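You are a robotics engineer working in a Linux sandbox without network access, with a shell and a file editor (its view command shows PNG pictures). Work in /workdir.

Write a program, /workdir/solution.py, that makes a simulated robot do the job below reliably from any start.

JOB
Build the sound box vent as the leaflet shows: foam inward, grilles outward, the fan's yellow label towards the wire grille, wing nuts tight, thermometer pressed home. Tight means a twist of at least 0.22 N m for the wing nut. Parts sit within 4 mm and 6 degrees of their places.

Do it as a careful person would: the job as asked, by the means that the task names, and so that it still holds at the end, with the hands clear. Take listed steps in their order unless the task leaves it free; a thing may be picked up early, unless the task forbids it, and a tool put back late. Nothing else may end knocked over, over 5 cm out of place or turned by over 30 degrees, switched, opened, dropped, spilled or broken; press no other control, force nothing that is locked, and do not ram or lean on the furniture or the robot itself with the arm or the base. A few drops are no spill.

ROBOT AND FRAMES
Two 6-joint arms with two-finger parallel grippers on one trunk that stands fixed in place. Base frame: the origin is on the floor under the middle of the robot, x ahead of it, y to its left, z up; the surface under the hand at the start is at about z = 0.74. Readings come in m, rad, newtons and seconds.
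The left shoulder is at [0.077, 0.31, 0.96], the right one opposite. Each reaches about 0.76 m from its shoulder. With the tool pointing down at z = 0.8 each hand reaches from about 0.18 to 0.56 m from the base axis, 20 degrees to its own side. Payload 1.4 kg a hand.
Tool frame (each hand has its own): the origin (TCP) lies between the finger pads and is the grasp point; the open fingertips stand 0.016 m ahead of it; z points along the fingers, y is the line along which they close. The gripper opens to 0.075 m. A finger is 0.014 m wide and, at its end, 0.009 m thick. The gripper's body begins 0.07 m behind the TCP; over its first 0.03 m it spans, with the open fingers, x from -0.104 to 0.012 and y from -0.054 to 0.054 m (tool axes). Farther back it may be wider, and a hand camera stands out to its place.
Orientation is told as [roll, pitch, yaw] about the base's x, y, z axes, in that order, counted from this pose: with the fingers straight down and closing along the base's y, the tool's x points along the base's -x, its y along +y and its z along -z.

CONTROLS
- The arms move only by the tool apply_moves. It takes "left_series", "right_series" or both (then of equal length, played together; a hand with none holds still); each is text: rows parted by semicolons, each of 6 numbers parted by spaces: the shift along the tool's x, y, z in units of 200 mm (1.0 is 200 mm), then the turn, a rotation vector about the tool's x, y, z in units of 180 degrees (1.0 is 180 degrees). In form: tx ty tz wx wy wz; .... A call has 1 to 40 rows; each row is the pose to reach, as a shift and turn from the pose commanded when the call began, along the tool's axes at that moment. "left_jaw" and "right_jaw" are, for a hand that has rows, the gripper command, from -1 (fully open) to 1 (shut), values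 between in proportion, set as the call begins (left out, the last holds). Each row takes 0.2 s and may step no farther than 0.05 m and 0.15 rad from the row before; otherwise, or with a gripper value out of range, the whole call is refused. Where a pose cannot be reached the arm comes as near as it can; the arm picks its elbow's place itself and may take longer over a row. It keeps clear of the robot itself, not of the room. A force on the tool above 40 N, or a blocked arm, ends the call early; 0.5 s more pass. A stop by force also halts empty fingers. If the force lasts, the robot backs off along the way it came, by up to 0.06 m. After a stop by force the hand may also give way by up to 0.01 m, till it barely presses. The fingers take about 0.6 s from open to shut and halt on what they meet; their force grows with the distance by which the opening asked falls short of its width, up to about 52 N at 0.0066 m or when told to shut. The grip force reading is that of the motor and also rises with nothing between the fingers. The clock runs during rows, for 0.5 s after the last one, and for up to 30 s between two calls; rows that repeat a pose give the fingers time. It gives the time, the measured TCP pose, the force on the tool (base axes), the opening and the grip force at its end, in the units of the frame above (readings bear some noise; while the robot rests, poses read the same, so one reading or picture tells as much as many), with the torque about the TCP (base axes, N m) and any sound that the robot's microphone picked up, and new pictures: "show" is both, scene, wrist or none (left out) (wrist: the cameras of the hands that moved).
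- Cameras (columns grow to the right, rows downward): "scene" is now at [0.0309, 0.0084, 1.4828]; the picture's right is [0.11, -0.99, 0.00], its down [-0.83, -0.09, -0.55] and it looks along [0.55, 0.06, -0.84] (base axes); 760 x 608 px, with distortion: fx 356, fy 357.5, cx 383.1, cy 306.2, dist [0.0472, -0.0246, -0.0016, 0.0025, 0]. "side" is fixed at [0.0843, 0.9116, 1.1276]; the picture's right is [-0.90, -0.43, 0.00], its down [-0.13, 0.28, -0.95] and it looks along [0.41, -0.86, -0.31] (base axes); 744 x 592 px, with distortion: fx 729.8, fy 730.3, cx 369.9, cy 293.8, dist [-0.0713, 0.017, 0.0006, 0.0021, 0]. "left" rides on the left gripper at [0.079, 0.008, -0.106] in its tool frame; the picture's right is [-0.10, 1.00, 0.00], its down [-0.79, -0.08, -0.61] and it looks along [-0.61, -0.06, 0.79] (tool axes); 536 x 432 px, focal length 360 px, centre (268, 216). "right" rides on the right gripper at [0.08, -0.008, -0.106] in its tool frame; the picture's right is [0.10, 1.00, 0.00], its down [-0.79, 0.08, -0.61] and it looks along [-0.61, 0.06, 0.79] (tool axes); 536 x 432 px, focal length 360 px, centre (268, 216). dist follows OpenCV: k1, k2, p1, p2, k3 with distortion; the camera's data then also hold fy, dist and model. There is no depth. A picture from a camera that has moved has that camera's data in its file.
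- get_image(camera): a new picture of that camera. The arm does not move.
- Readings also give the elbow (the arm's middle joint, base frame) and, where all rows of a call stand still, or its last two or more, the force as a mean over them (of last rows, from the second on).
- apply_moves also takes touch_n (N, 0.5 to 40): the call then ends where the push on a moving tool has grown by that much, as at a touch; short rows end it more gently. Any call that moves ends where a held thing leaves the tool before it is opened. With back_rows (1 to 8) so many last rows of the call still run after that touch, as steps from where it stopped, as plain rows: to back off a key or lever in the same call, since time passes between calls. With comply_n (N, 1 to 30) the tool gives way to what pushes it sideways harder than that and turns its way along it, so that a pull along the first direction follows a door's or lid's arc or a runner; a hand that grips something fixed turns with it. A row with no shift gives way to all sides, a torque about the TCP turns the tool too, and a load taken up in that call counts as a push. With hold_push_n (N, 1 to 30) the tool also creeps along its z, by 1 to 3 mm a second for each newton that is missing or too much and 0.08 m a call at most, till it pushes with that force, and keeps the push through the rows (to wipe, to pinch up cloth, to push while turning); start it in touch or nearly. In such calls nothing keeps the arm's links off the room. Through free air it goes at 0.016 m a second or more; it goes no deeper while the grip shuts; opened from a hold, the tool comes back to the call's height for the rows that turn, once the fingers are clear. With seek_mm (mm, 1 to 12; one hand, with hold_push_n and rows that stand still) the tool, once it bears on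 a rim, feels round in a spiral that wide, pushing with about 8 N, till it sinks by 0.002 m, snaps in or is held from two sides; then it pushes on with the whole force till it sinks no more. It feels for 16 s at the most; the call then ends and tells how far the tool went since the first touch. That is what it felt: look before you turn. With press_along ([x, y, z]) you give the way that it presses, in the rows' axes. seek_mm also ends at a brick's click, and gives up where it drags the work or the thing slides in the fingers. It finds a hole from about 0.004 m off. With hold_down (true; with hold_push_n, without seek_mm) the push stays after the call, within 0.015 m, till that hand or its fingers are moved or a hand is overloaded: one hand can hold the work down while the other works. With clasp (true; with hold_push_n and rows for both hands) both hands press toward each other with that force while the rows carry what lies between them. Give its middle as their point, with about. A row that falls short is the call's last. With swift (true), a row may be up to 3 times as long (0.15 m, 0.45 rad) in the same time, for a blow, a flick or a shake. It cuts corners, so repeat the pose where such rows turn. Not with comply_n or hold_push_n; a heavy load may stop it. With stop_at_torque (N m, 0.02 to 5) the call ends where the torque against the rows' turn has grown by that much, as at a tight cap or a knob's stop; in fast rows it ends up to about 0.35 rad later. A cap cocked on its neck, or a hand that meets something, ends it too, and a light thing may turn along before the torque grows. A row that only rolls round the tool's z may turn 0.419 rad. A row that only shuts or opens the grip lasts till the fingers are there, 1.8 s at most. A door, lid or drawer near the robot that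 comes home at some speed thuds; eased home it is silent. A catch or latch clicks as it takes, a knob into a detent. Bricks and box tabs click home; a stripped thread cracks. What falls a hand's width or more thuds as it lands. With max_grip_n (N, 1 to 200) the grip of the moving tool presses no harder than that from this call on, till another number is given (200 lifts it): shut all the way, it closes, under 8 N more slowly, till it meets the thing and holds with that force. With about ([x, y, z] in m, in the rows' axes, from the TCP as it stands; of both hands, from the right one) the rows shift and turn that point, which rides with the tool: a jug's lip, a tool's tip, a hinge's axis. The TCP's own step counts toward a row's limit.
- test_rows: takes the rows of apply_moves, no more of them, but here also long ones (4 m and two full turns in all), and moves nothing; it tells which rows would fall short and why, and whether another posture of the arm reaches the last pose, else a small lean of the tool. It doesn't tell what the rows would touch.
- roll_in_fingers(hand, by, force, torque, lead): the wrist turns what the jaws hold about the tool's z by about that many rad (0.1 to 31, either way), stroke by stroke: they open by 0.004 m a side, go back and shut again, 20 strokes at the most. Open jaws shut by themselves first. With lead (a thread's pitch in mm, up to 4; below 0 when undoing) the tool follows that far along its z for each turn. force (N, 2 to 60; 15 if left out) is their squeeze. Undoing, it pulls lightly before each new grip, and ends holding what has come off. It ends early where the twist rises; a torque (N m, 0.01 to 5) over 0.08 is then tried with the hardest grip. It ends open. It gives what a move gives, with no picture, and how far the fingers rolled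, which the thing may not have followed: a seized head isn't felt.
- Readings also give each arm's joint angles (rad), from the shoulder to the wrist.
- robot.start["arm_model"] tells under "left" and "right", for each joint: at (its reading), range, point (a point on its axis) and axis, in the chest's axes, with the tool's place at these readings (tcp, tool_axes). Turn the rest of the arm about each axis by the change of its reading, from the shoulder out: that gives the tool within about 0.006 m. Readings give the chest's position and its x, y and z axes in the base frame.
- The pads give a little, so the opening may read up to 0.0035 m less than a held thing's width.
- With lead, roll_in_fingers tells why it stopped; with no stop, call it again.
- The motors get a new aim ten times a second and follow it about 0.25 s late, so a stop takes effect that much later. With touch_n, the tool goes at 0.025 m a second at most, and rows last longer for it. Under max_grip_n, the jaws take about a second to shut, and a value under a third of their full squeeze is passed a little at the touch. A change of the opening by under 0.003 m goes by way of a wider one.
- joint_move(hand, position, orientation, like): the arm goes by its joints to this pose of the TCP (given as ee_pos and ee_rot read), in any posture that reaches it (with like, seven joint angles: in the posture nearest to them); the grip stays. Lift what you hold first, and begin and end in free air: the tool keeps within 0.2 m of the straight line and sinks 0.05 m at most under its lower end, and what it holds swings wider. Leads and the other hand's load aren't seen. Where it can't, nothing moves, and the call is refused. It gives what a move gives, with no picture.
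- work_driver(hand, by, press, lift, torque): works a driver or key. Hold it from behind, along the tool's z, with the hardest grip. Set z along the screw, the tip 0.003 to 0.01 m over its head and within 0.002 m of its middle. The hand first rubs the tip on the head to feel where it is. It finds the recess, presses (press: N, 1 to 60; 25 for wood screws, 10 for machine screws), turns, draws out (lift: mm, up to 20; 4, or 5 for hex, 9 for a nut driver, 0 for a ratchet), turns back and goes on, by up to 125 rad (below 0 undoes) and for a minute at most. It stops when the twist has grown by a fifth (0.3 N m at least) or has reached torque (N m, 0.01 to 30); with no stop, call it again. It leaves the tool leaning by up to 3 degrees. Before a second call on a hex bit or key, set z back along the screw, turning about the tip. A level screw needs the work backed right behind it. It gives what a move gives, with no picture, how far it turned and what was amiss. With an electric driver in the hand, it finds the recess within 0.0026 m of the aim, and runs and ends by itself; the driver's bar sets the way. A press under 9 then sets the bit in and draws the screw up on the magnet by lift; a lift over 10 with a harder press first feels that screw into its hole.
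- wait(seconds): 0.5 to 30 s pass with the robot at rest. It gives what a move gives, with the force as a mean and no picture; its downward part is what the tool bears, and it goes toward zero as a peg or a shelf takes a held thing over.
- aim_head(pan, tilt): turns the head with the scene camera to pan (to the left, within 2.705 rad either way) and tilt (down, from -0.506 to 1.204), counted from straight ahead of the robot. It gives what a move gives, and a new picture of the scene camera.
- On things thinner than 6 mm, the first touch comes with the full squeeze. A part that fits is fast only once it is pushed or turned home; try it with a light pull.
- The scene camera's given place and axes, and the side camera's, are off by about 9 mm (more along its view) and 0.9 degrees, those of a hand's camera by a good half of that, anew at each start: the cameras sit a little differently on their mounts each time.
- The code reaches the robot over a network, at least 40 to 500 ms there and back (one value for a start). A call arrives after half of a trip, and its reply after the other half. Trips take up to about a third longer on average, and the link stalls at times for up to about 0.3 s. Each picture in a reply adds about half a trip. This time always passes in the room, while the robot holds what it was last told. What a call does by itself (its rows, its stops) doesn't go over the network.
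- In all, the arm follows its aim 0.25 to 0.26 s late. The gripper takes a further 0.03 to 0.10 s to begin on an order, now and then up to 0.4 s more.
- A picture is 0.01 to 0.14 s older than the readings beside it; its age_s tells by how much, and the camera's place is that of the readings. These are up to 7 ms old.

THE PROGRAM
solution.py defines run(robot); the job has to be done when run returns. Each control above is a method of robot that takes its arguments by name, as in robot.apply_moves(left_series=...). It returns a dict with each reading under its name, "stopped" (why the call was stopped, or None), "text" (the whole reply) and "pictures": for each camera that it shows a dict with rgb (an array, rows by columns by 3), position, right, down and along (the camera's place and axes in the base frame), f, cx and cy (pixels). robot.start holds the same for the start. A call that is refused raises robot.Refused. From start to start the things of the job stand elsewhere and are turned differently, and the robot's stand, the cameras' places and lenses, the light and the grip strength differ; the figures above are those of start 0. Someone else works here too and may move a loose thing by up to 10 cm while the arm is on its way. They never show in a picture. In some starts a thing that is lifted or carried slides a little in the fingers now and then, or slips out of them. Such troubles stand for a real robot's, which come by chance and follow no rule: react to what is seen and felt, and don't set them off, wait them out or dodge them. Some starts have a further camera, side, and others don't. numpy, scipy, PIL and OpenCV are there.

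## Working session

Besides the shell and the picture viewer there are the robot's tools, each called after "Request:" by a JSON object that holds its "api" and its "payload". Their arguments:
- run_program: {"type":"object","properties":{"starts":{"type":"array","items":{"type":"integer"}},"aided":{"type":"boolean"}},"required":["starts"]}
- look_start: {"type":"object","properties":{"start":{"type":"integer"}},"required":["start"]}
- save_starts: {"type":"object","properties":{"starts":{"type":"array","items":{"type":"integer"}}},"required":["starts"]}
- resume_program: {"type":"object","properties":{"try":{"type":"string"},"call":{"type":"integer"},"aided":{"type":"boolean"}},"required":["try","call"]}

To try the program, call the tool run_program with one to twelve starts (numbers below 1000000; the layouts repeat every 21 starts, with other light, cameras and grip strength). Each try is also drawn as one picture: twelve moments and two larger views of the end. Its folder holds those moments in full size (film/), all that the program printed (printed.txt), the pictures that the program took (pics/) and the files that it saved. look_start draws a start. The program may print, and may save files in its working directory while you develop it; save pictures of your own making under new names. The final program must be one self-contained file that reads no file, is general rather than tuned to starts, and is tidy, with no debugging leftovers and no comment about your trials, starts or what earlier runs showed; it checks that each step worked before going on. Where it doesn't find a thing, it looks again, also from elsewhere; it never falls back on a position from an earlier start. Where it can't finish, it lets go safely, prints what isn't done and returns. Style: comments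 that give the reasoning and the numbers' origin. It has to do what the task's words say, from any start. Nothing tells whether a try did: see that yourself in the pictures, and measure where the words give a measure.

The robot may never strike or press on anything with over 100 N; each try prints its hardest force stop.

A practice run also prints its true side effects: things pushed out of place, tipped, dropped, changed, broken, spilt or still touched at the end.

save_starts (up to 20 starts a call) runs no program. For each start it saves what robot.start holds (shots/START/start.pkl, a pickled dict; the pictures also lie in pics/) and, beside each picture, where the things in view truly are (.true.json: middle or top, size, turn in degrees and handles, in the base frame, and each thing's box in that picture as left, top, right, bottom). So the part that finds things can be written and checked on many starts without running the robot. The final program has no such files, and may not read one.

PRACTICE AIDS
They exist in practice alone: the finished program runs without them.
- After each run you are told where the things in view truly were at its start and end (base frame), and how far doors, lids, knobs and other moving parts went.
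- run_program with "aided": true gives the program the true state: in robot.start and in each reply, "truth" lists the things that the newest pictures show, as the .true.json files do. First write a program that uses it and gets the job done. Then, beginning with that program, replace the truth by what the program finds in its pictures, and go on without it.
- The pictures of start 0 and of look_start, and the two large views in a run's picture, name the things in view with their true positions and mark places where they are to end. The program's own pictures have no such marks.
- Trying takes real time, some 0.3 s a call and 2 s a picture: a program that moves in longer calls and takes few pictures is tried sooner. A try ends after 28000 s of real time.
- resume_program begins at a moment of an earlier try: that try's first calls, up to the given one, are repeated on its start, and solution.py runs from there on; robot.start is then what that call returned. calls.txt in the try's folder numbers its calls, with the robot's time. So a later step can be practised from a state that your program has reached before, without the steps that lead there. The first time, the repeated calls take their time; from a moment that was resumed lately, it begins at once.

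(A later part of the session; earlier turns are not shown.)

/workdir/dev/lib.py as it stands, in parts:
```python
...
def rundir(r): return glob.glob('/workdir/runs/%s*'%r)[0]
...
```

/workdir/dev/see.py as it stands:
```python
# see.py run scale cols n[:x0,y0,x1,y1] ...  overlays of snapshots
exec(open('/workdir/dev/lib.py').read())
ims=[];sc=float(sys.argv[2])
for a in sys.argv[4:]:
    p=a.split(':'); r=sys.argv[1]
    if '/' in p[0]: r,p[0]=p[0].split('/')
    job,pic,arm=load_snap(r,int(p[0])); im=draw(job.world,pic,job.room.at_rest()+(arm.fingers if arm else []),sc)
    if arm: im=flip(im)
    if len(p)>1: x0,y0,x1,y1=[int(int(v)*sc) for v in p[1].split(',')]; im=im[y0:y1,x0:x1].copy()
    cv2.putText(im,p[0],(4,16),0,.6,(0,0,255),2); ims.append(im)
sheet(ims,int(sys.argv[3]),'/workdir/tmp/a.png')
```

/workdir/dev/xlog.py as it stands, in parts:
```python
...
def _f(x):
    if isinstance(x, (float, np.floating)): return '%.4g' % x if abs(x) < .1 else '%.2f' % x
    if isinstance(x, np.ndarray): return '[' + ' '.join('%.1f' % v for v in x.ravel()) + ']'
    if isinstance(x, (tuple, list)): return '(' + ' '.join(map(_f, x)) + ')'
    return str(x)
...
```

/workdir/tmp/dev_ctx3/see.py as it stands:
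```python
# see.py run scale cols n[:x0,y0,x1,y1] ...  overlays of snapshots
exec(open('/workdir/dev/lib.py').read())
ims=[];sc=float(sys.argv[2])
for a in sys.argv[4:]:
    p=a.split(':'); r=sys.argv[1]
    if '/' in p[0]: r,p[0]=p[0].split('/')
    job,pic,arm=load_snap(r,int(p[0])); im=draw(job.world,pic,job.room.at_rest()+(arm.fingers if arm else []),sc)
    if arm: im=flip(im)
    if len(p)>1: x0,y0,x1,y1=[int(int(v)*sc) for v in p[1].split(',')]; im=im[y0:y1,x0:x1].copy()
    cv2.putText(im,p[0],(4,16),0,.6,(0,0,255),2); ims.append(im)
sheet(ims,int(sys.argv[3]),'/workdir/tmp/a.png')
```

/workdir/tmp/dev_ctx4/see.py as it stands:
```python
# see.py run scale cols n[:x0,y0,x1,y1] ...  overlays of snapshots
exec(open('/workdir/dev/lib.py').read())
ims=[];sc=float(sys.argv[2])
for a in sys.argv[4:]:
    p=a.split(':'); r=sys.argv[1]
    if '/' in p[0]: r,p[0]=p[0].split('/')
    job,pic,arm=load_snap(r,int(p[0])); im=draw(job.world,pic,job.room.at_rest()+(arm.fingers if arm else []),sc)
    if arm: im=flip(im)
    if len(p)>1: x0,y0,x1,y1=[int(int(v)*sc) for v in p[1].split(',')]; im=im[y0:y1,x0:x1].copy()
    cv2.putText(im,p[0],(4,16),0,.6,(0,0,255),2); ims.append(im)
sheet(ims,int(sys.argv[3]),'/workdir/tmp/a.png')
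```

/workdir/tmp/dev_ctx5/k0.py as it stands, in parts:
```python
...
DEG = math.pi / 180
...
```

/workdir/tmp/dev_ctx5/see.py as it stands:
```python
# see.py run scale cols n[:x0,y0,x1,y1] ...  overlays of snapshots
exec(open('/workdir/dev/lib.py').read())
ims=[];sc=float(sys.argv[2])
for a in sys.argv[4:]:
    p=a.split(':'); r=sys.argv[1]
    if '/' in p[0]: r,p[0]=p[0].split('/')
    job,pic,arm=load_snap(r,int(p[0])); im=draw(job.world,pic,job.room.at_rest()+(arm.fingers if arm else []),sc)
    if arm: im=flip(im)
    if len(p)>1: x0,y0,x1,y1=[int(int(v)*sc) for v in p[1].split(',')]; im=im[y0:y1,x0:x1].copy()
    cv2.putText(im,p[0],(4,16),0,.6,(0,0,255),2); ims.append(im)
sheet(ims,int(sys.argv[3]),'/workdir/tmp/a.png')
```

View /workdir/runs/022_start87/film.png

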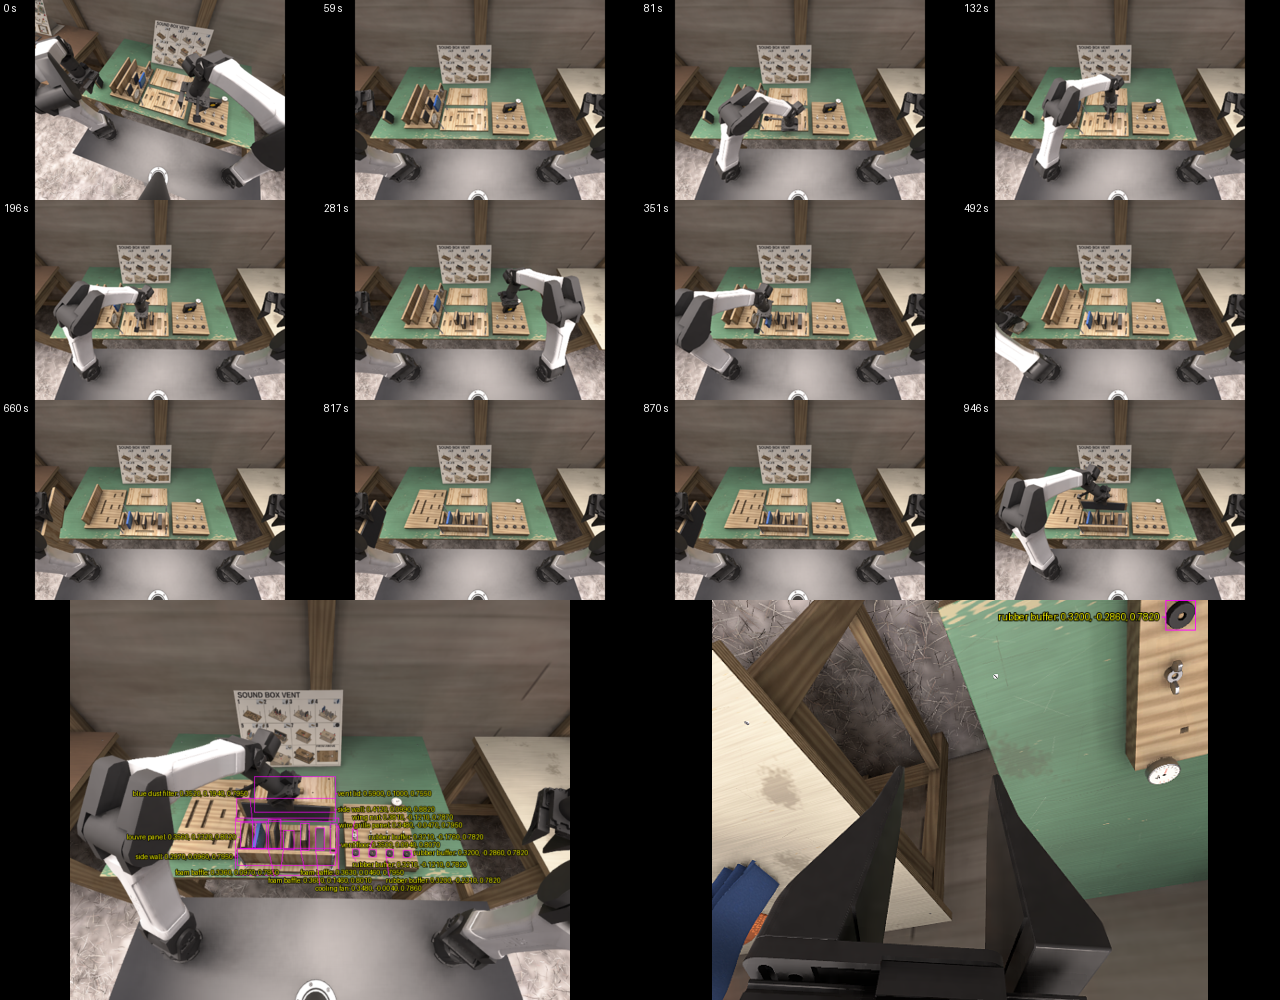

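```bash
cd /workdir; export OMP_NUM_THREADS=1 OPENBLAS_NUM_THREADS=1; sed -n '/== step 10/,/TROUBLE.*337/p' runs/022_start87/out.txt | grep -v "find [rtfl]" | cut -c1-150; cat > tmp/lg.py <<'EOF'
exec(open('/workdir/dev/lib.py').read())
L=pickle.load(open(rundir(sys.argv[1])+'/log.pkl','rb')); h=sys.argv[2]
for n,name,k,o in L:
    if int(sys.argv[3])<=n<=int(sys.argv[4]) and h+'_ee_pos' in o:
        rows=k.get(h+'_series'); r=np.array([[float(v) for v in x.split()] for x in rows.split(';')]) if rows else np.zeros((1,6))
        print(n,name[:5],len(r),_f(np.array(o[h+'_ee_pos'])*1e3),_f(np.array(o[h+'_ee_rot'])/DEG),'F',_f(np.array(o[h+'_wrist_force'])),'M',_f(np.array(o[h+'_wrist_torque'])*100),'w %.1f'%(o[h+'_grip_width']*1e3),{a:b for a,b in k.items() if 'series' not in a},o.get('stopped') or '')
EOF
python tmp/lg.py 022_start87 left 257 283
```

```text
== step 10 (0) call 249 cpu 127.50 t 608.60
  plan wall ((left [-60.0 2.2 75.0] [0.1 0.0 -1.0] 1)) 3.04 2 0
   glance left 0.47 0.72 [-0.2 -2.3 0.0] [0.0 -0.3 -0.3]
      @251
   confirm wall 1 0.78 12810.26 0.93 [0.1 0.4 0.0] [-0.1 -0.1 0.0]
   width 0.0157 0.0164 grip off [3.0 -1.2 -0.7] [0.3 0.7 0.0]
   glance left 0.40 0.56 [-0.1 3.5 -0.9] [-0.5 0.1 0.1]
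      @259
   confirm wall 1 0.81 18979.23 0.91 [0.0 -0.0 -0.7] [0.1 -0.0 -0.0]
  TROUBLE the wall is held up on its way down 263
  plan wall ((left [-63.0 2.3 75.9] [0.1 -0.0 -1.0] 1)) 2.35 2 0
   glance left 0.40 0.59 [-0.7 -0.4 -0.7] [0.0 0.0 0.1]
      @265
   confirm wall 1 0.81 18635.52 0.92 [-1.6 0.2 -1.7] [-0.0 1.2 0.2]
  TROUBLE the wall is held up on its way down 269
  plan wall ((left [-63.1 2.3 76.3] [0.1 -0.0 -1.0] 1)) 2.34 2 0
   glance left 0.38 0.60 [0.3 1.7 -0.7] [-0.0 0.1 -0.2]
      @273
   confirm wall 1 0.77 18065.01 0.89 [-3.7 -0.0 -3.5] [0.0 2.8 -0.0]
   glance left 0.41 0.52 [0.8 -1.7 -2.8] [-0.3 0.5 0.3]
      @283
   confirm wall 1 0.78 17647.91 0.91 [-1.7 -0.1 -1.7] [0.0 1.3 -0.1]
   aim [-0.7 0.8 -0.4] [0.2 0.4 -0.0]
   down 6.43 [3.8 1.1 9.1] [0.1 -2.6 -0.1] [0.3 1.6 1.8]
   down 5.52 [4.4 1.3 8.4] [1.2 -2.8 0.2] [-1.9 3.2 4.6]
   down 1.36 [-0.7 2.2 3.0] [-0.2 -1.6 -0.2] [-2.5 -1.4 1.8]
   down -1.06 [0.4 1.0 -0.7] [0.2 -0.4 -0.3] [0.0 0.8 6.5]
   glance left 0.42 0.58 [1.7 -1.9 -0.4] [0.7 0.4 -0.4]
      @292
   confirm wall 1 0.79 12067.83 0.90 [-0.0 0.0 -0.5] [-0.1 0.2 0.0]
   lies [-0.0 0.0 -0.5] [-0.1 0.2 0.0]
   truth wall [296.0 96.0 795.0] -91.00 0 belief off [17.0 3.6 0.4]
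== step 11 (1) call 292 cpu 149.64 t 710.60
  plan wall ((left [0.0 2.2 75.0] [0.1 0.0 -1.0] 10) (left [0.0 2.2 75.0] [-0.3 -0.0 -1.0] 1)) 7.07 4 0
   glance left 0.60 0.86 [-4.3 0.6 0.4] [0.1 -0.3 0.2]
      @294
   confirm wall 1 0.76 11778.47 0.95 [0.4 0.6 0.0] [-0.3 -0.2 0.0]
   width 0.0158 0.0164 grip off [-3.2 0.9 -3.0] [-0.1 -0.6 -0.0]
   glance left 0.49 0.90 [1.5 -1.2 -2.0] [0.2 0.6 -0.3]
      @303
   confirm wall 1 0.78 20894.78 0.96 [-0.4 0.0 -0.3] [0.0 0.3 -0.3]
   down 2.08 [0.6 -0.2 2.1] [0.2 -0.1 -0.1] [-0.8 0.2 4.8]
   glance left 0.59 0.84 [-0.3 2.8 -0.5] [-0.5 -0.1 0.3]
      @310
   confirm wall 1 0.80 11007.12 0.96 [-1.2 2.5 -0.0] [-0.1 0.1 -0.2]
   lies [-0.7 2.3 -0.0] [-0.1 0.1 -0.2]
   truth wall [394.0 374.0 808.0] 120.00 0 belief off [22.4 -1.8 -1.7]
  plan wall ((left [0.0 2.2 75.0] [-0.3 -0.0 -1.0] 1)) 2.71 2 0
   glance left 0.45 0.67 [0.6 3.1 -0.7] [-0.3 0.0 0.0]
      @312
   confirm wall 1 0.78 10171.37 0.94 [1.6 -0.0 -0.1] [0.0 -0.1 -0.1]
   width 0.0159 0.0164 grip off [2.0 -2.8 0.7] [0.6 0.4 -0.2]
   glance left 0.50 0.59 [-0.5 1.2 -1.0] [-0.3 0.5 -0.2]
      @321
   confirm wall 1 0.66 20171.11 0.95 [-0.4 0.0 0.1] [-0.0 0.3 -0.1]
  TROUBLE the wall is held up on its way down 326
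  plan wall ((left [1.7 2.1 73.8] [-0.3 0.0 -1.0] 1)) 2.42 2 0
   glance left 0.49 0.61 [-0.9 0.2 -0.3] [-0.2 0.1 0.1]
      @329
   confirm wall 1 0.66 20121.84 0.94 [0.5 0.0 0.0] [-0.0 -0.4 0.1]
  TROUBLE the wall is held up on its way down 337
257 apply 4 [413.7 412.9 853.9] [-1.6 -1.9 5.7] F [1.2 0.0 -2.4] M [3.0 10.0 0.0] w 15.7 {} 
258 apply 22 [287.7 175.2 957.4] [-5.1 -4.9 -85.2] F [-0.5 -0.7 -1.1] M [19.0 1.0 -2.0] w 15.7 {'left_jaw': 1.0} 
260 apply 2 [289.8 173.8 962.8] [-3.6 -6.5 -85.0] F [1.1 -1.3 -0.9] M [20.0 -1.0 0.0] w 15.7 {} 
261 apply 2 [286.4 174.3 960.2] [-4.9 -5.6 -84.7] F [-1.5 1.8 -2.6] M [9.0 -5.0 -3.0] w 15.7 {} 
262 apply 4 [285.1 174.2 945.7] [-4.5 -6.2 -84.8] F [0.0 -2.6 14.7] M [56.0 13.0 1.0] w 15.7 {} 
263 apply 3 [285.1 174.2 945.5] [-4.4 -6.3 -84.8] F [0.0 -1.5 15.6] M [46.0 23.0 4.0] w 15.7 {} 
264 apply 8 [285.1 174.4 955.5] [-5.4 -5.6 -85.1] F [-0.7 0.0 -0.3] M [15.0 -2.0 3.0] w 15.7 {'left_jaw': 1.0} 
266 apply 2 [290.6 171.9 962.2] [-3.8 -8.0 -84.9] F [-0.9 -0.7 -2.8] M [18.0 -1.0 2.0] w 15.7 {} 
267 apply 2 [288.1 173.3 958.3] [-5.2 -7.0 -84.9] F [-2.2 0.8 -2.3] M [11.0 -5.0 2.0] w 15.7 {} 
268 apply 4 [285.0 174.4 945.3] [-4.4 -7.8 -84.4] F [0.1 -2.2 16.1] M [45.0 15.0 -6.0] w 15.7 {} 
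269 apply 3 [285.7 174.9 945.2] [-4.2 -7.6 -84.4] F [-1.4 -0.2 16.8] M [16.0 24.0 1.0] w 15.7 {} 
270 apply 25 [247.4 478.6 1020.6] [0.3 -5.2 28.5] F [0.4 -0.1 -3.9] M [-5.0 8.0 -2.0] w 15.7 {'left_jaw': 1.0} 
272 apply 23 [289.0 173.2 955.5] [-5.0 -7.1 -85.0] F [0.8 -0.3 -1.2] M [16.0 -2.0 0.0] w 15.7 {'left_jaw': 1.0} 
274 apply 2 [289.0 172.8 959.6] [-4.2 -10.2 -84.8] F [0.9 -1.6 -0.1] M [20.0 1.0 1.0] w 15.7 {} 
275 apply 2 [288.6 173.0 959.7] [-4.9 -10.3 -84.8] F [-2.4 -0.2 -2.7] M [10.0 -3.0 -1.0] w 15.7 {} 
276 apply 4 [288.5 172.6 928.5] [-4.8 -10.2 -84.6] F [-0.4 -1.1 -0.5] M [11.0 4.0 1.0] w 15.7 {} 
277 apply 2 [288.7 171.3 932.3] [-4.4 -10.7 -84.8] F [-0.4 -0.6 -3.2] M [11.0 -1.0 -4.0] w 15.7 {} 
278 apply 4 [288.1 174.1 900.3] [-4.7 -9.9 -84.3] F [0.1 0.6 -0.9] M [8.0 5.0 0.0] w 15.7 {} 
279 apply 2 [289.6 171.3 901.6] [-4.2 -10.7 -84.7] F [0.1 0.7 -4.1] M [16.0 1.0 7.0] w 15.7 {} 
280 apply 4 [287.9 173.4 870.6] [-4.4 -10.5 -84.8] F [-0.2 -0.3 -0.5] M [16.0 1.0 4.0] w 15.7 {} 
281 apply 2 [290.3 171.5 872.8] [-4.1 -10.7 -84.8] F [-2.4 0.6 -2.1] M [11.0 -3.0 -1.0] w 15.7 {} 
282 apply 4 [290.4 171.9 848.3] [-4.6 -10.4 -84.7] F [0.4 -0.7 -0.7] M [16.0 4.0 2.0] w 15.7 {} 
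```

```bash
cd /workdir; export OMP_NUM_THREADS=1 OPENBLAS_NUM_THREADS=1; cat > tmp/tr.py <<'EOF'
import pickle,sys,glob,numpy as np
L=pickle.load(open(glob.glob('/workdir/runs/%s*'%sys.argv[1])[0]+'/log.pkl','rb')); seen=[]
for n,name,k,o in L:
    for t in o.get('truth') or []:
        if name!='get_image' or not any(a in t['name'] for a in sys.argv[4:]): continue
        key=(t['name'],*np.round(t['centre'],3),t['yaw'],t['tilt'])
        if not any(s[0]==key[0] and np.abs(np.array(s[1:4])-key[1:4]).max()<.0025 and abs(s[4]-key[4])<2 and abs(s[5]-key[5])<2 for s in seen):
            seen.append(key)
            if int(sys.argv[2])<=n<=int(sys.argv[3]): print(n,t['name'],t['centre'],t['yaw'],t['tilt'])
EOF
python tmp/tr.py 022_start87 143 400 louvre baffle filter floor grille;  python tmp/lg.py 022_start87 left 320 337; python dev/see.py 022_start87 1.0 3 259 292 321 329 340 351
```

```text
152 louvre panel [0.411, 0.099, 0.9] 89.0 7
161 foam baffle [0.367, 0.037, 0.799] 0.0 12
161 louvre panel [0.404, 0.091, 0.896] 89.0 16
169 foam baffle [0.366, 0.036, 0.799] -1.0 14
169 louvre panel [0.405, 0.094, 0.816] 89.0 11
180 louvre panel [0.409, 0.086, 0.794] 89.0 0
193 foam baffle [0.363, 0.037, 0.799] -1.0 12
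193 louvre panel [0.309, 0.631, 0.788] -21.0 1
200 louvre panel [0.314, 0.63, 0.788] -21.0 0
211 foam baffle [0.364, 0.146, 0.795] -1.0 0
211 louvre panel [0.339, 0.238, 0.828] -16.0 96
220 louvre panel [0.348, 0.233, 0.802] -87.0 90
229 wire grille panel [0.349, -0.043, 0.819] -1.0 8
241 wire grille panel [0.344, -0.042, 0.815] -1.0 9
249 wire grille panel [0.348, -0.047, 0.795] -1.0 0
265 foam baffle [0.363, 0.038, 0.799] -1.0 10
265 louvre panel [0.348, 0.233, 0.802] -85.0 90
283 louvre panel [0.353, 0.232, 0.802] -92.0 90
292 louvre panel [0.357, 0.232, 0.802] -87.0 90
340 foam baffle [0.372, 0.146, 0.801] -1.0 14
371 foam baffle [0.368, 0.146, 0.802] -3.0 15
320 apply 20 [396.8 105.2 957.2] [-6.3 -14.5 -83.9] F [2.6 -1.3 -0.9] M [3.0 3.0 -3.0] w 15.9 {'left_jaw': 1.0} 
322 apply 2 [402.2 104.9 959.3] [-5.3 -15.1 -84.0] F [-1.2 -0.3 -3.1] M [-2.0 4.0 2.0] w 15.9 {} 
323 apply 2 [399.8 107.2 958.2] [-5.7 -14.5 -83.9] F [2.6 -1.5 -1.5] M [-6.0 1.0 1.0] w 15.9 {} 
324 apply 4 [400.3 106.4 930.8] [-5.4 -14.9 -84.3] F [3.7 -2.3 -1.0] M [6.0 5.0 1.0] w 15.9 {} 
325 apply 4 [406.3 108.5 908.1] [-3.3 -14.4 -84.5] F [1.8 -1.7 9.4] M [54.0 7.0 -7.0] w 15.9 {} 
326 apply 2 [406.8 108.2 907.9] [-3.2 -14.4 -84.4] F [2.1 -1.2 8.9] M [54.0 4.0 -5.0] w 15.9 {} 
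327 apply 6 [405.3 104.6 946.0] [-3.9 -15.7 -84.1] F [-0.3 -0.2 -3.3] M [-2.0 -2.0 -1.0] w 15.9 {} 
328 apply 7 [399.6 107.5 956.2] [-5.9 -14.4 -83.9] F [3.8 -0.8 0.3] M [11.0 3.0 3.0] w 15.9 {'left_jaw': 1.0} 
330 apply 2 [402.1 105.6 959.0] [-5.2 -15.7 -83.9] F [-0.6 0.1 -3.2] M [4.0 2.0 -2.0] w 15.9 {} 
331 apply 2 [401.2 106.9 956.1] [-6.0 -14.8 -83.7] F [-4.9 1.6 -3.6] M [2.0 1.0 6.0] w 15.9 {} 
332 apply 4 [399.0 107.8 929.1] [-6.0 -15.1 -83.7] F [2.9 -1.7 -2.0] M [8.0 2.0 1.0] w 15.9 {} 
333 apply 2 [402.4 106.4 929.4] [-5.1 -15.5 -83.8] F [-0.6 0.1 -2.1] M [0.0 5.0 2.0] w 15.9 {} 
334 apply 4 [402.9 114.3 906.8] [-4.2 -13.5 -83.9] F [2.5 -0.6 7.2] M [56.0 5.0 -3.0] w 15.9 {} 
335 apply 2 [406.5 111.2 906.3] [-3.2 -14.0 -84.6] F [0.6 0.5 7.4] M [58.0 3.0 -2.0] w 15.9 {} 
336 apply 5 [415.2 107.2 899.9] [-0.6 -16.2 -82.1] F [0.6 -1.1 18.0] M [52.0 9.0 54.0] w 16.2 {} 
337 apply 4 [415.8 104.9 898.7] [-0.4 -16.5 -81.9] F [-0.8 -0.9 16.9] M [52.0 6.0 60.0] w 16.1 {} Traceback (most recent call last):
  File "/workdir/dev/see.py", line 7, in <module>
    job,pic,arm=load_snap(r,int(p[0])); im=draw(job.world,pic,job.room.at_rest()+(arm.fingers if arm else []),sc)
                ~~~~~~~~~^^^^^^^^^^^^^
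  File "<string>", line 67, in load_snap
FileNotFoundError: [Errno 2] No such file or directory: '/workdir/runs/022_start87/snap_340.pkl'
```

View /workdir/tmp/a.png

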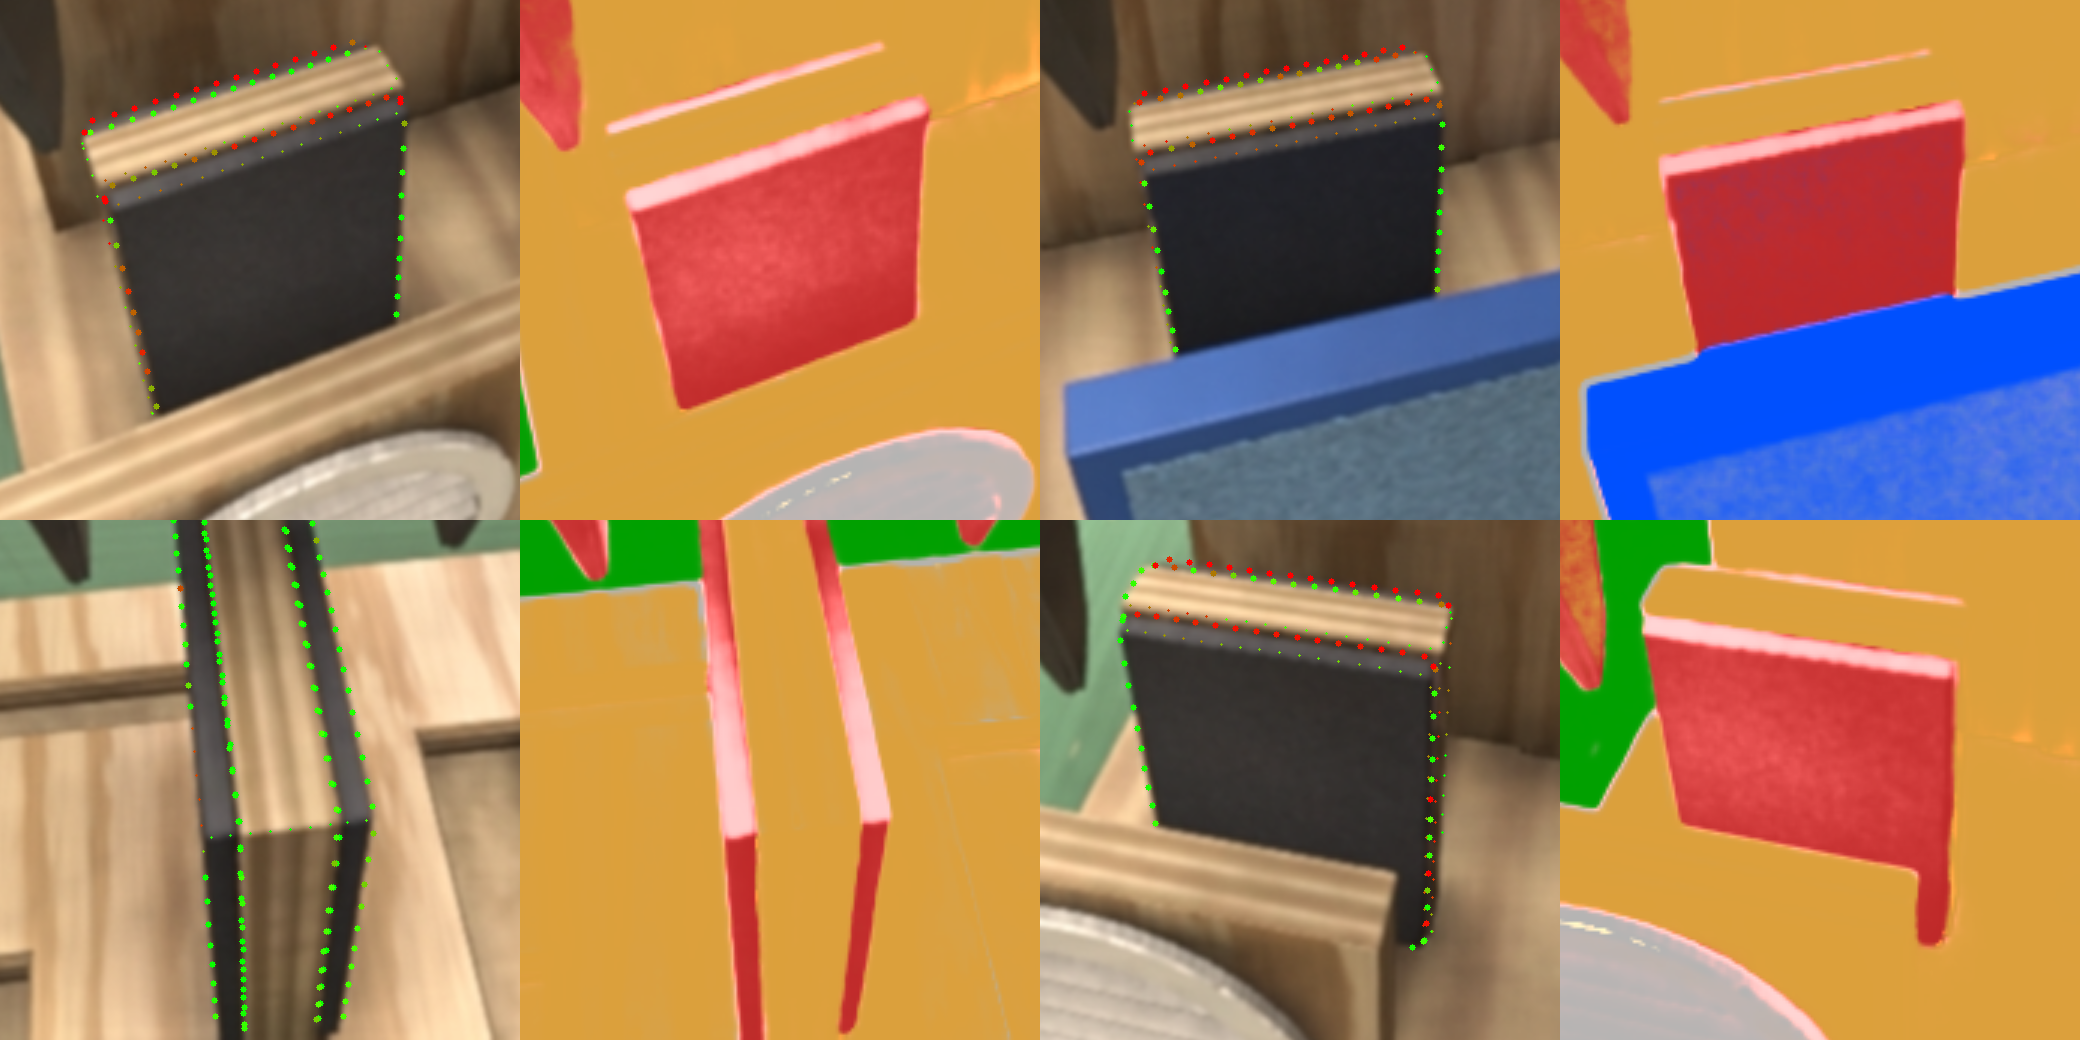

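```bash
cd /workdir; export OMP_NUM_THREADS=1 OPENBLAS_NUM_THREADS=1; python tmp/lg.py 022_start87 left 199 219; sed -n '/@200/,/== step 9/p' runs/022_start87/out.txt | cut -c1-130;  python dev/see.py 022_start87 1.0 3 200 211 220 022_start98/301 022_start98/303 022_start98/237
```

```text
199 apply 5 [353.2 618.8 863.8] [4.8 -0.6 167.2] F [0.0 0.0 -1.5] M [-1.0 0.0 -1.0] w 38.2 {} 
201 apply 17 [296.2 646.2 858.7] [23.2 62.3 -177.7] F [0.1 -0.5 0.2] M [-7.0 -1.0 -3.0] w 40.2 {'left_jaw': -0.06720000000000015} 
203 apply 2 [304.1 641.3 852.4] [22.1 63.3 -178.7] F [-1.1 3.0 -1.5] M [-2.0 4.0 -2.0] w 40.2 {} 
204 apply 4 [303.4 646.1 823.4] [20.1 63.6 -180.0] F [0.2 -3.5 0.3] M [4.0 0.0 -2.0] w 40.2 {} 
205 apply 2 [303.8 639.7 820.0] [24.2 63.4 -176.5] F [0.0 -0.4 0.8] M [4.0 5.0 0.0] w 40.2 {} 
206 apply 2 [303.6 645.5 819.2] [19.8 63.7 179.5] F [0.1 -1.0 0.8] M [-5.0 1.0 2.0] w 40.2 {} 
207 apply 2 [304.0 646.9 818.9] [18.4 63.8 178.2] F [0.5 -3.7 1.9] M [5.0 1.0 0.0] w 13.5 {'max_grip_n': 200, 'left_jaw': 1.0} 
208 apply 3 [303.4 646.4 829.3] [19.0 63.7 178.7] F [-0.3 2.2 -1.4] M [3.0 -3.0 0.0] w 13.5 {} 
209 apply 40 [304.3 243.0 910.7] [-2.0 -26.7 5.3] F [1.6 -0.5 -0.1] M [-1.0 8.0 3.0] w 13.4 {'left_jaw': 1.0} 
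210 apply 4 [305.0 245.1 846.8] [-0.6 -26.0 4.5] F [-0.5 0.3 0.5] M [0.0 5.0 -1.0] w 13.4 {'left_jaw': 1.0} 
212 apply 2 [307.4 241.4 837.0] [0.5 -25.5 4.8] F [-1.8 0.9 -0.4] M [1.0 5.0 -2.0] w 13.4 {} 
213 apply 2 [310.3 241.9 834.5] [0.6 -26.4 5.1] F [0.6 0.6 0.1] M [-1.0 4.0 -1.0] w 13.4 {} 
214 apply 4 [311.3 241.6 827.1] [0.7 -26.3 5.1] F [0.3 0.2 1.2] M [0.0 7.0 -5.0] w 13.4 {} 
215 apply 11 [314.6 238.9 827.3] [0.8 -20.3 4.9] F [-2.6 0.2 3.1] M [6.0 -13.0 4.0] w 13.4 {} 
216 apply 3 [321.1 239.7 827.7] [1.3 -20.1 4.7] F [-3.7 -0.3 2.0] M [-3.0 -14.0 -4.0] w 13.4 {} 
217 apply 1 [321.3 239.0 827.6] [1.2 -20.1 4.5] F [0.8 0.7 0.9] M [0.0 -9.0 4.0] w 13.4 {} 
218 apply 2 [321.5 239.2 827.7] [1.2 -20.1 4.6] F [1.3 -1.4 0.0] M [2.0 -1.0 1.0] w 32.5 {'left_jaw': 0.136} 
219 apply 5 [324.6 238.1 872.6] [0.8 -21.3 4.7] F [-0.4 0.0 -0.8] M [2.0 -1.0 0.0] w 32.5 {} 
      @200
   confirm louvre 1 0.64 5981.30 0.89 [-0.1 1.1 3.1] [1.1 -0.4 -0.1]
   lies [-0.1 1.8 0.2] [1.1 -0.4 -0.1]
   truth louvre [314.0 630.0 788.0] -21.00 0 belief off [18.3 6.0 -3.6]
  plan louvre ((left [-33.0 1.5 75.0] [0.4 0.0 -0.9] 1)) 3.72 2 0
   glance left 0.60 0.51 [-0.5 -3.5 -0.9] [-0.2 -0.1 0.1]
      @202
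   confirm louvre 1 0.61 5893.44 0.91 [-0.4 -2.1 -4.2] [-0.4 0.1 0.3]
   width 0.0135 0.01502 grip off [-1.0 -3.3 -1.2] [0.5 -0.2 1.1]
   glance left 0.37 0.62 [-3.3 -0.1 -0.4] [0.3 -0.8 -0.6]
      @211
   confirm louvre 1 0.40 8468.07 0.80 [0.2 -1.4 -1.0] [-0.7 -0.7 -0.4]
   confirm louvre 4 0.46 8555.85 0.81 [0.2 -2.5 -1.0] [-1.5 -0.7 -1.1]
   aim [-1.6 0.4 -1.9] [0.1 0.2 -0.2]
   down 2.47 [1.0 0.3 4.5] [-0.1 -6.8 0.1] [0.3 0.2 1.2]
   down -1.32 [-3.4 -2.9 -1.1] [-0.5 -0.8 -0.2] [-2.6 0.2 3.1]
   down -1.11 [2.7 -1.2 -0.9] [-0.0 -0.5 -0.2] [-3.7 -0.3 2.0]
   glance left 0.46 0.64 [5.7 0.7 -1.9] [-0.3 1.3 0.4]
      @220
   confirm louvre 1 0.61 4886.77 0.89 [0.2 -2.0 -0.2] [0.3 0.1 -1.0]
   lies [0.2 -2.0 -0.2] [0.3 0.1 -1.0]
   truth louvre [348.0 233.0 802.0] -87.00 90 belief off [21.3 4.5 -6.1]
== step 9 (grille 0) call 220 cpu 116.51 t 544.60
```

View /workdir/tmp/a.png

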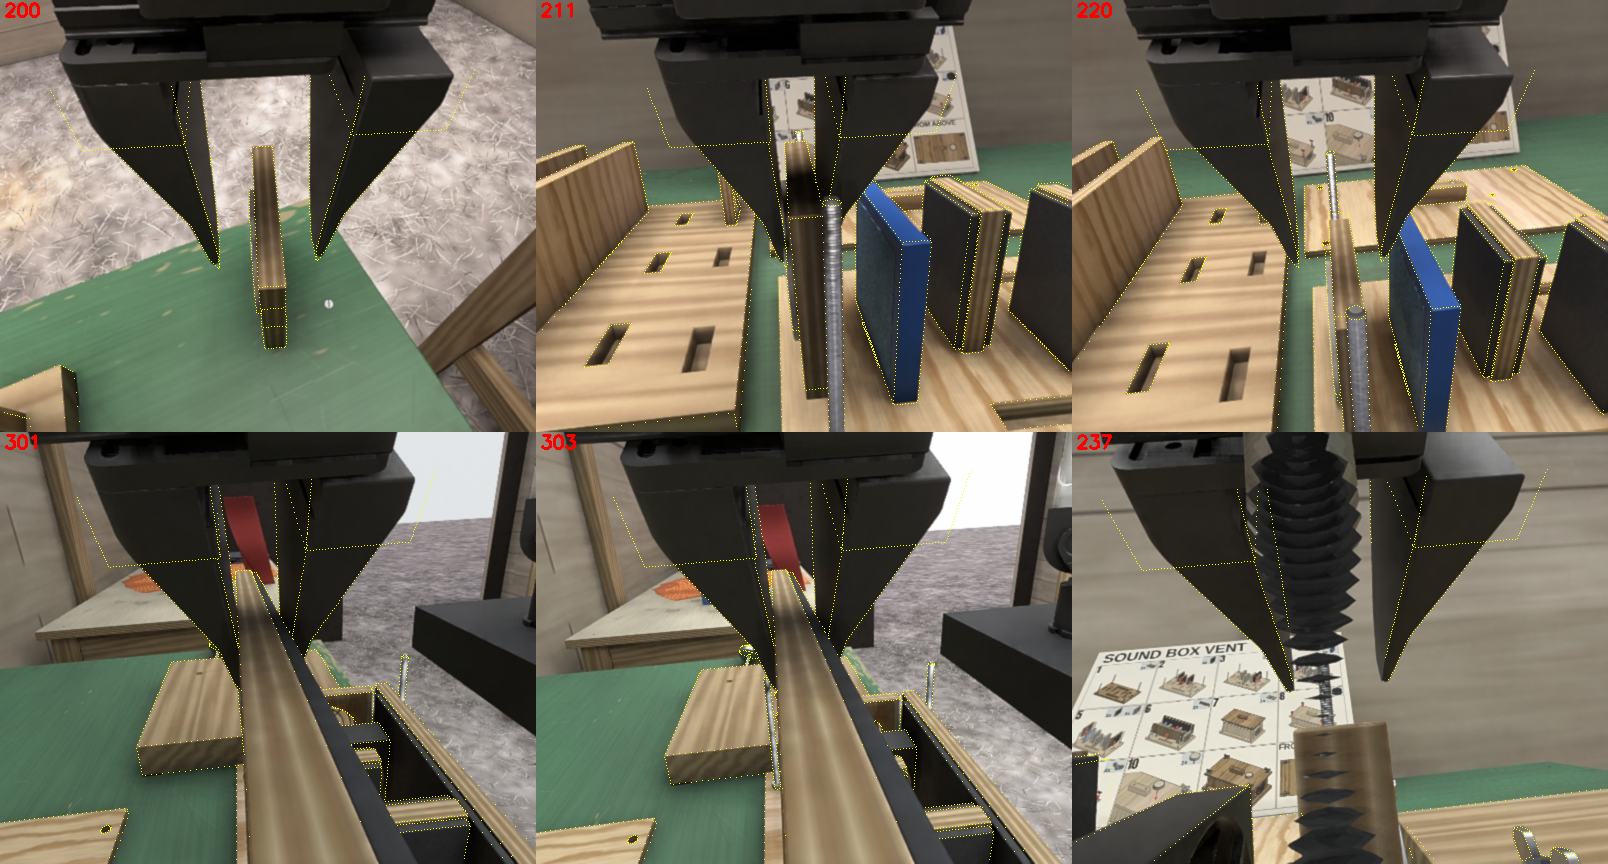

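```bash
cd /workdir; sed -n '/@301/,/@307/p' runs/022_start98/out.txt | cut -c1-130 | head -12;  sed -n '/TROUBLE the louvre is held/,/@193/p' runs/022_start87/out.txt | cut -c1-170; sed -n '/== step 9/,/== step 10/p' runs/022_start98/out.txt | cut -c1-150
```

```text
      @301
   confirm wall 1 0.74 19447.72 0.58 [2.3 -0.1 -3.1] [-0.0 -1.8 0.1]
   confirm wall 4 0.74 19702.08 0.58 [2.2 -0.5 -3.5] [-0.3 -1.6 0.2]
  TROUBLE the wall does not show in the fingers 301
  plan wall ((left [22.8 2.2 74.6] [-0.5 -0.0 -0.8] 1)) 3.06 2 0
   glance left 0.41 0.63 [1.9 -1.4 1.0] [0.3 0.6 -0.2]
      @303
   confirm wall 1 0.73 19453.00 0.57 [2.3 -0.1 -3.1] [-0.0 -1.7 0.1]
   confirm wall 4 0.74 19677.90 0.58 [2.1 -0.5 -3.4] [-0.3 -1.6 0.2]
  TROUBLE the wall does not show in the fingers 303
   find rack False 3.32 (0.74 30618.56 12999.22) (3.82 2.30 1.25 0.96) 241 [497.6 247.9 748.8] [-0.0 0.0 1.0] -1.01
   find tray False 3.08 (0.74 29848.13 13696.52) (3.58 2.50 1.88 1.85 1.89 2.67 2.12) 12625 [411.9 -391.8 759.1] [0.0 -0.0 1.0] -0
  TROUBLE the louvre is held up on its way down 158
  plan louvre ((left [1.5 1.5 75.5] [0.1 0.0 -1.0] 18) (left [0.0 1.5 75.0] [0.1 0.0 -1.0] 1)) 7.20 9 0
   glance left 0.45 0.58 [0.4 -0.5 -0.4] [0.3 0.2 0.4]
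      @161
   confirm louvre 1 0.42 10668.86 0.84 [0.7 0.1 0.3] [-0.0 -0.3 0.3]
   confirm louvre 4 0.58 11310.64 0.81 [6.1 -0.4 1.6] [-0.4 -5.5 0.5]
   loosened after 0.44 0.43
   glance left 0.44 0.44 [-1.8 1.7 -0.5] [-0.2 0.1 -0.2]
      @169
   confirm louvre 1 0.56 11231.08 0.84 [0.0 0.3 -0.1] [0.2 -0.1 -0.0]
   aim [-0.9 1.7 -1.9] [-0.2 -0.2 0.0]
   aim [0.3 -1.2 0.2] [0.1 0.2 -0.1]
   down 5.01 [1.0 2.1 7.2] [0.3 -7.1 -0.0] [0.4 0.2 2.9]
   down 5.97 [3.8 1.1 8.3] [0.8 -7.6 0.2] [-2.8 1.5 3.6]
   down 1.36 [-8.0 1.9 1.4] [0.3 -0.0 -0.0] [-2.1 1.5 3.0]
   down 1.40 [0.2 2.1 1.4] [0.2 -0.0 -0.0] [-3.1 1.7 3.0]
   glance left 0.50 0.54 [-1.3 1.9 -0.7] [-0.5 -0.1 -0.2]
      @180
   confirm louvre 1 0.60 6621.04 0.87 [0.1 -0.1 -0.5] [-0.0 0.3 0.6]
   lies [0.1 -0.1 -0.5] [-0.0 0.3 0.6]
   truth louvre [409.0 86.0 794.0] 89.00 0 belief off [15.4 11.1 1.7]
   glance left 0.54 0.54 [0.5 1.4 0.4] [-0.0 0.3 0.5]
      @182
   find louvre False 1.62 (0.54 11953.94 11904.50) (1.60 1.62 1.49 -0.20 -0.24) 10093 [424.3 95.3 801.0] [-0.0 -1.0 -0.0] 17.17
   truth louvre [409.0 86.0 794.0] 89.00 0 belief off [15.3 9.3 7.0]
  plan louvre ((left [-33.0 1.5 15.0] [1.0 0.0 -0.0] 188) (left [-33.0 1.5 75.0] [0.4 0.0 -0.9] 1)) 9.01 7 0
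   glance left 0.42 0.54 [-1.2 1.3 0.5] [-0.5 0.0 0.0]
      @184
   confirm louvre 1 0.50 6649.66 0.93 [0.2 0.8 -1.1] [-0.1 -0.0 -0.0]
   confirm louvre 4 0.53 6586.22 0.93 [1.1 0.8 -0.7] [-0.1 -0.1 -0.1]
   width 0.0135 0.01502 grip off [1.7 -2.2 0.6] [0.5 0.4 0.0]
   glance left 0.48 0.71 [0.6 0.3 -0.0] [0.0 0.0 0.0]
      @193
== step 9 (grille 0) call 194 cpu 83.97 t 424.50
  plan grille ((left [-33.0 1.5 75.0] [-0.9 -0.0 -0.4] 1)) 12.47 2 0
   loosened after 0 0
   glance left 0.50 0 [0.0 0.0 0.0] [0.0 0.0 0.0]
      @197
   confirm grille 1 0.78 10309.94 0.99 [0.2 -0.2 -0.0] [0.0 0.3 -0.1]
   width 0.0138 0.01502 grip off [-1.1 -1.2 -0.2] [0.1 -0.1 -0.1]
   loosened after 0.41 0.41
   glance left 0.29 0.41 [-0.1 -1.1 0.3] [-0.2 -0.3 0.5]
      @206
   confirm grille 1 0.31 13347.21 1.00 [-2.3 -0.6 -0.7] [-0.2 1.1 -0.5]
   confirm grille 4 0.67 7640.53 0.99 [-1.9 -2.4 2.2] [-1.5 0.9 -0.4]
   aim [-1.7 -2.9 5.9] [0.4 -0.6 -0.4]
   aim [-1.3 -0.2 3.0] [0.1 0.3 -0.1]
   down 13.78 [-4.1 4.3 16.2] [1.2 7.9 0.1] [-0.6 0.8 3.4]
   down 8.54 [-6.7 1.0 10.8] [0.9 7.4 0.5] [-1.3 5.5 3.2]
   down 10.30 [-1.1 0.7 10.8] [0.5 1.7 0.8] [-2.1 6.6 3.0]
   down 10.67 [-5.4 4.5 11.1] [0.8 1.3 -0.2] [-3.7 5.8 4.4]
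   loosened after 0.45 0.44
   glance left 0.34 0.45 [0.1 2.3 3.5] [0.0 -0.2 1.0]
      @218
   confirm grille 1 0.68 16786.29 0.83 [1.6 -0.5 -0.7] [-0.3 -0.6 -0.2]
   aim [2.1 1.0 -0.2] [-0.1 0.2 -0.2]
   aim [1.4 0.7 -0.8] [-0.1 -0.1 -0.1]
   down 10.12 [-5.4 2.4 12.6] [1.1 8.1 0.7] [1.5 4.7 3.7]
   down 9.46 [-3.1 0.9 11.6] [0.2 7.1 -0.2] [-0.2 6.6 2.5]
   down 8.43 [-0.2 -1.3 8.9] [-0.0 1.6 1.0] [-1.8 7.1 2.2]
   down 9.05 [-2.1 -1.1 9.5] [-0.9 1.4 0.2] [-2.8 5.0 4.3]
   aim [1.1 0.4 0.2] [0.0 -0.3 -0.2]
   down 9.67 [-2.1 2.6 11.9] [0.1 7.2 -0.0] [-1.4 6.0 1.8]
   down 20.05 [-8.0 3.7 22.3] [2.4 7.6 0.3] [-1.0 3.8 -1.1]
   down -0.74 [3.9 -1.0 -0.6] [0.0 0.4 0.5] [-1.7 5.8 1.7]
   down -0.57 [2.5 -1.3 -0.5] [-0.8 0.2 -0.1] [-2.8 6.7 1.6]
   loosened after 0.45 0.41
   glance left 0.34 0.45 [2.0 0.1 -2.8] [-0.2 0.3 0.7]
      @237
   confirm grille 1 0 0 0 [0.0 0.0 0.0] [0.0 0.0 0.0]
   confirm grille 4 0 0 0 [0.0 0.0 0.0] [0.0 0.0 0.0]
  TROUBLE the grille is not where it was 237
   glance right 0.58 0.62 [2.2 2.5 -2.9] [0.6 -0.3 -0.2]
      @242
   find grille True 1.43 (0.66 4240.77 12613.53) (1.74 1.93 1.03 1.35 1.71) 4088 [346.6 -236.2 796.2] [0.0 0.0 1.0] 178.66
   truth grille [350.0 -232.0 795.0] -2.00 0 belief off [-3.4 -4.2 1.2]
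== step 10 (0) call 242 cpu 94.28 t 533.40
```

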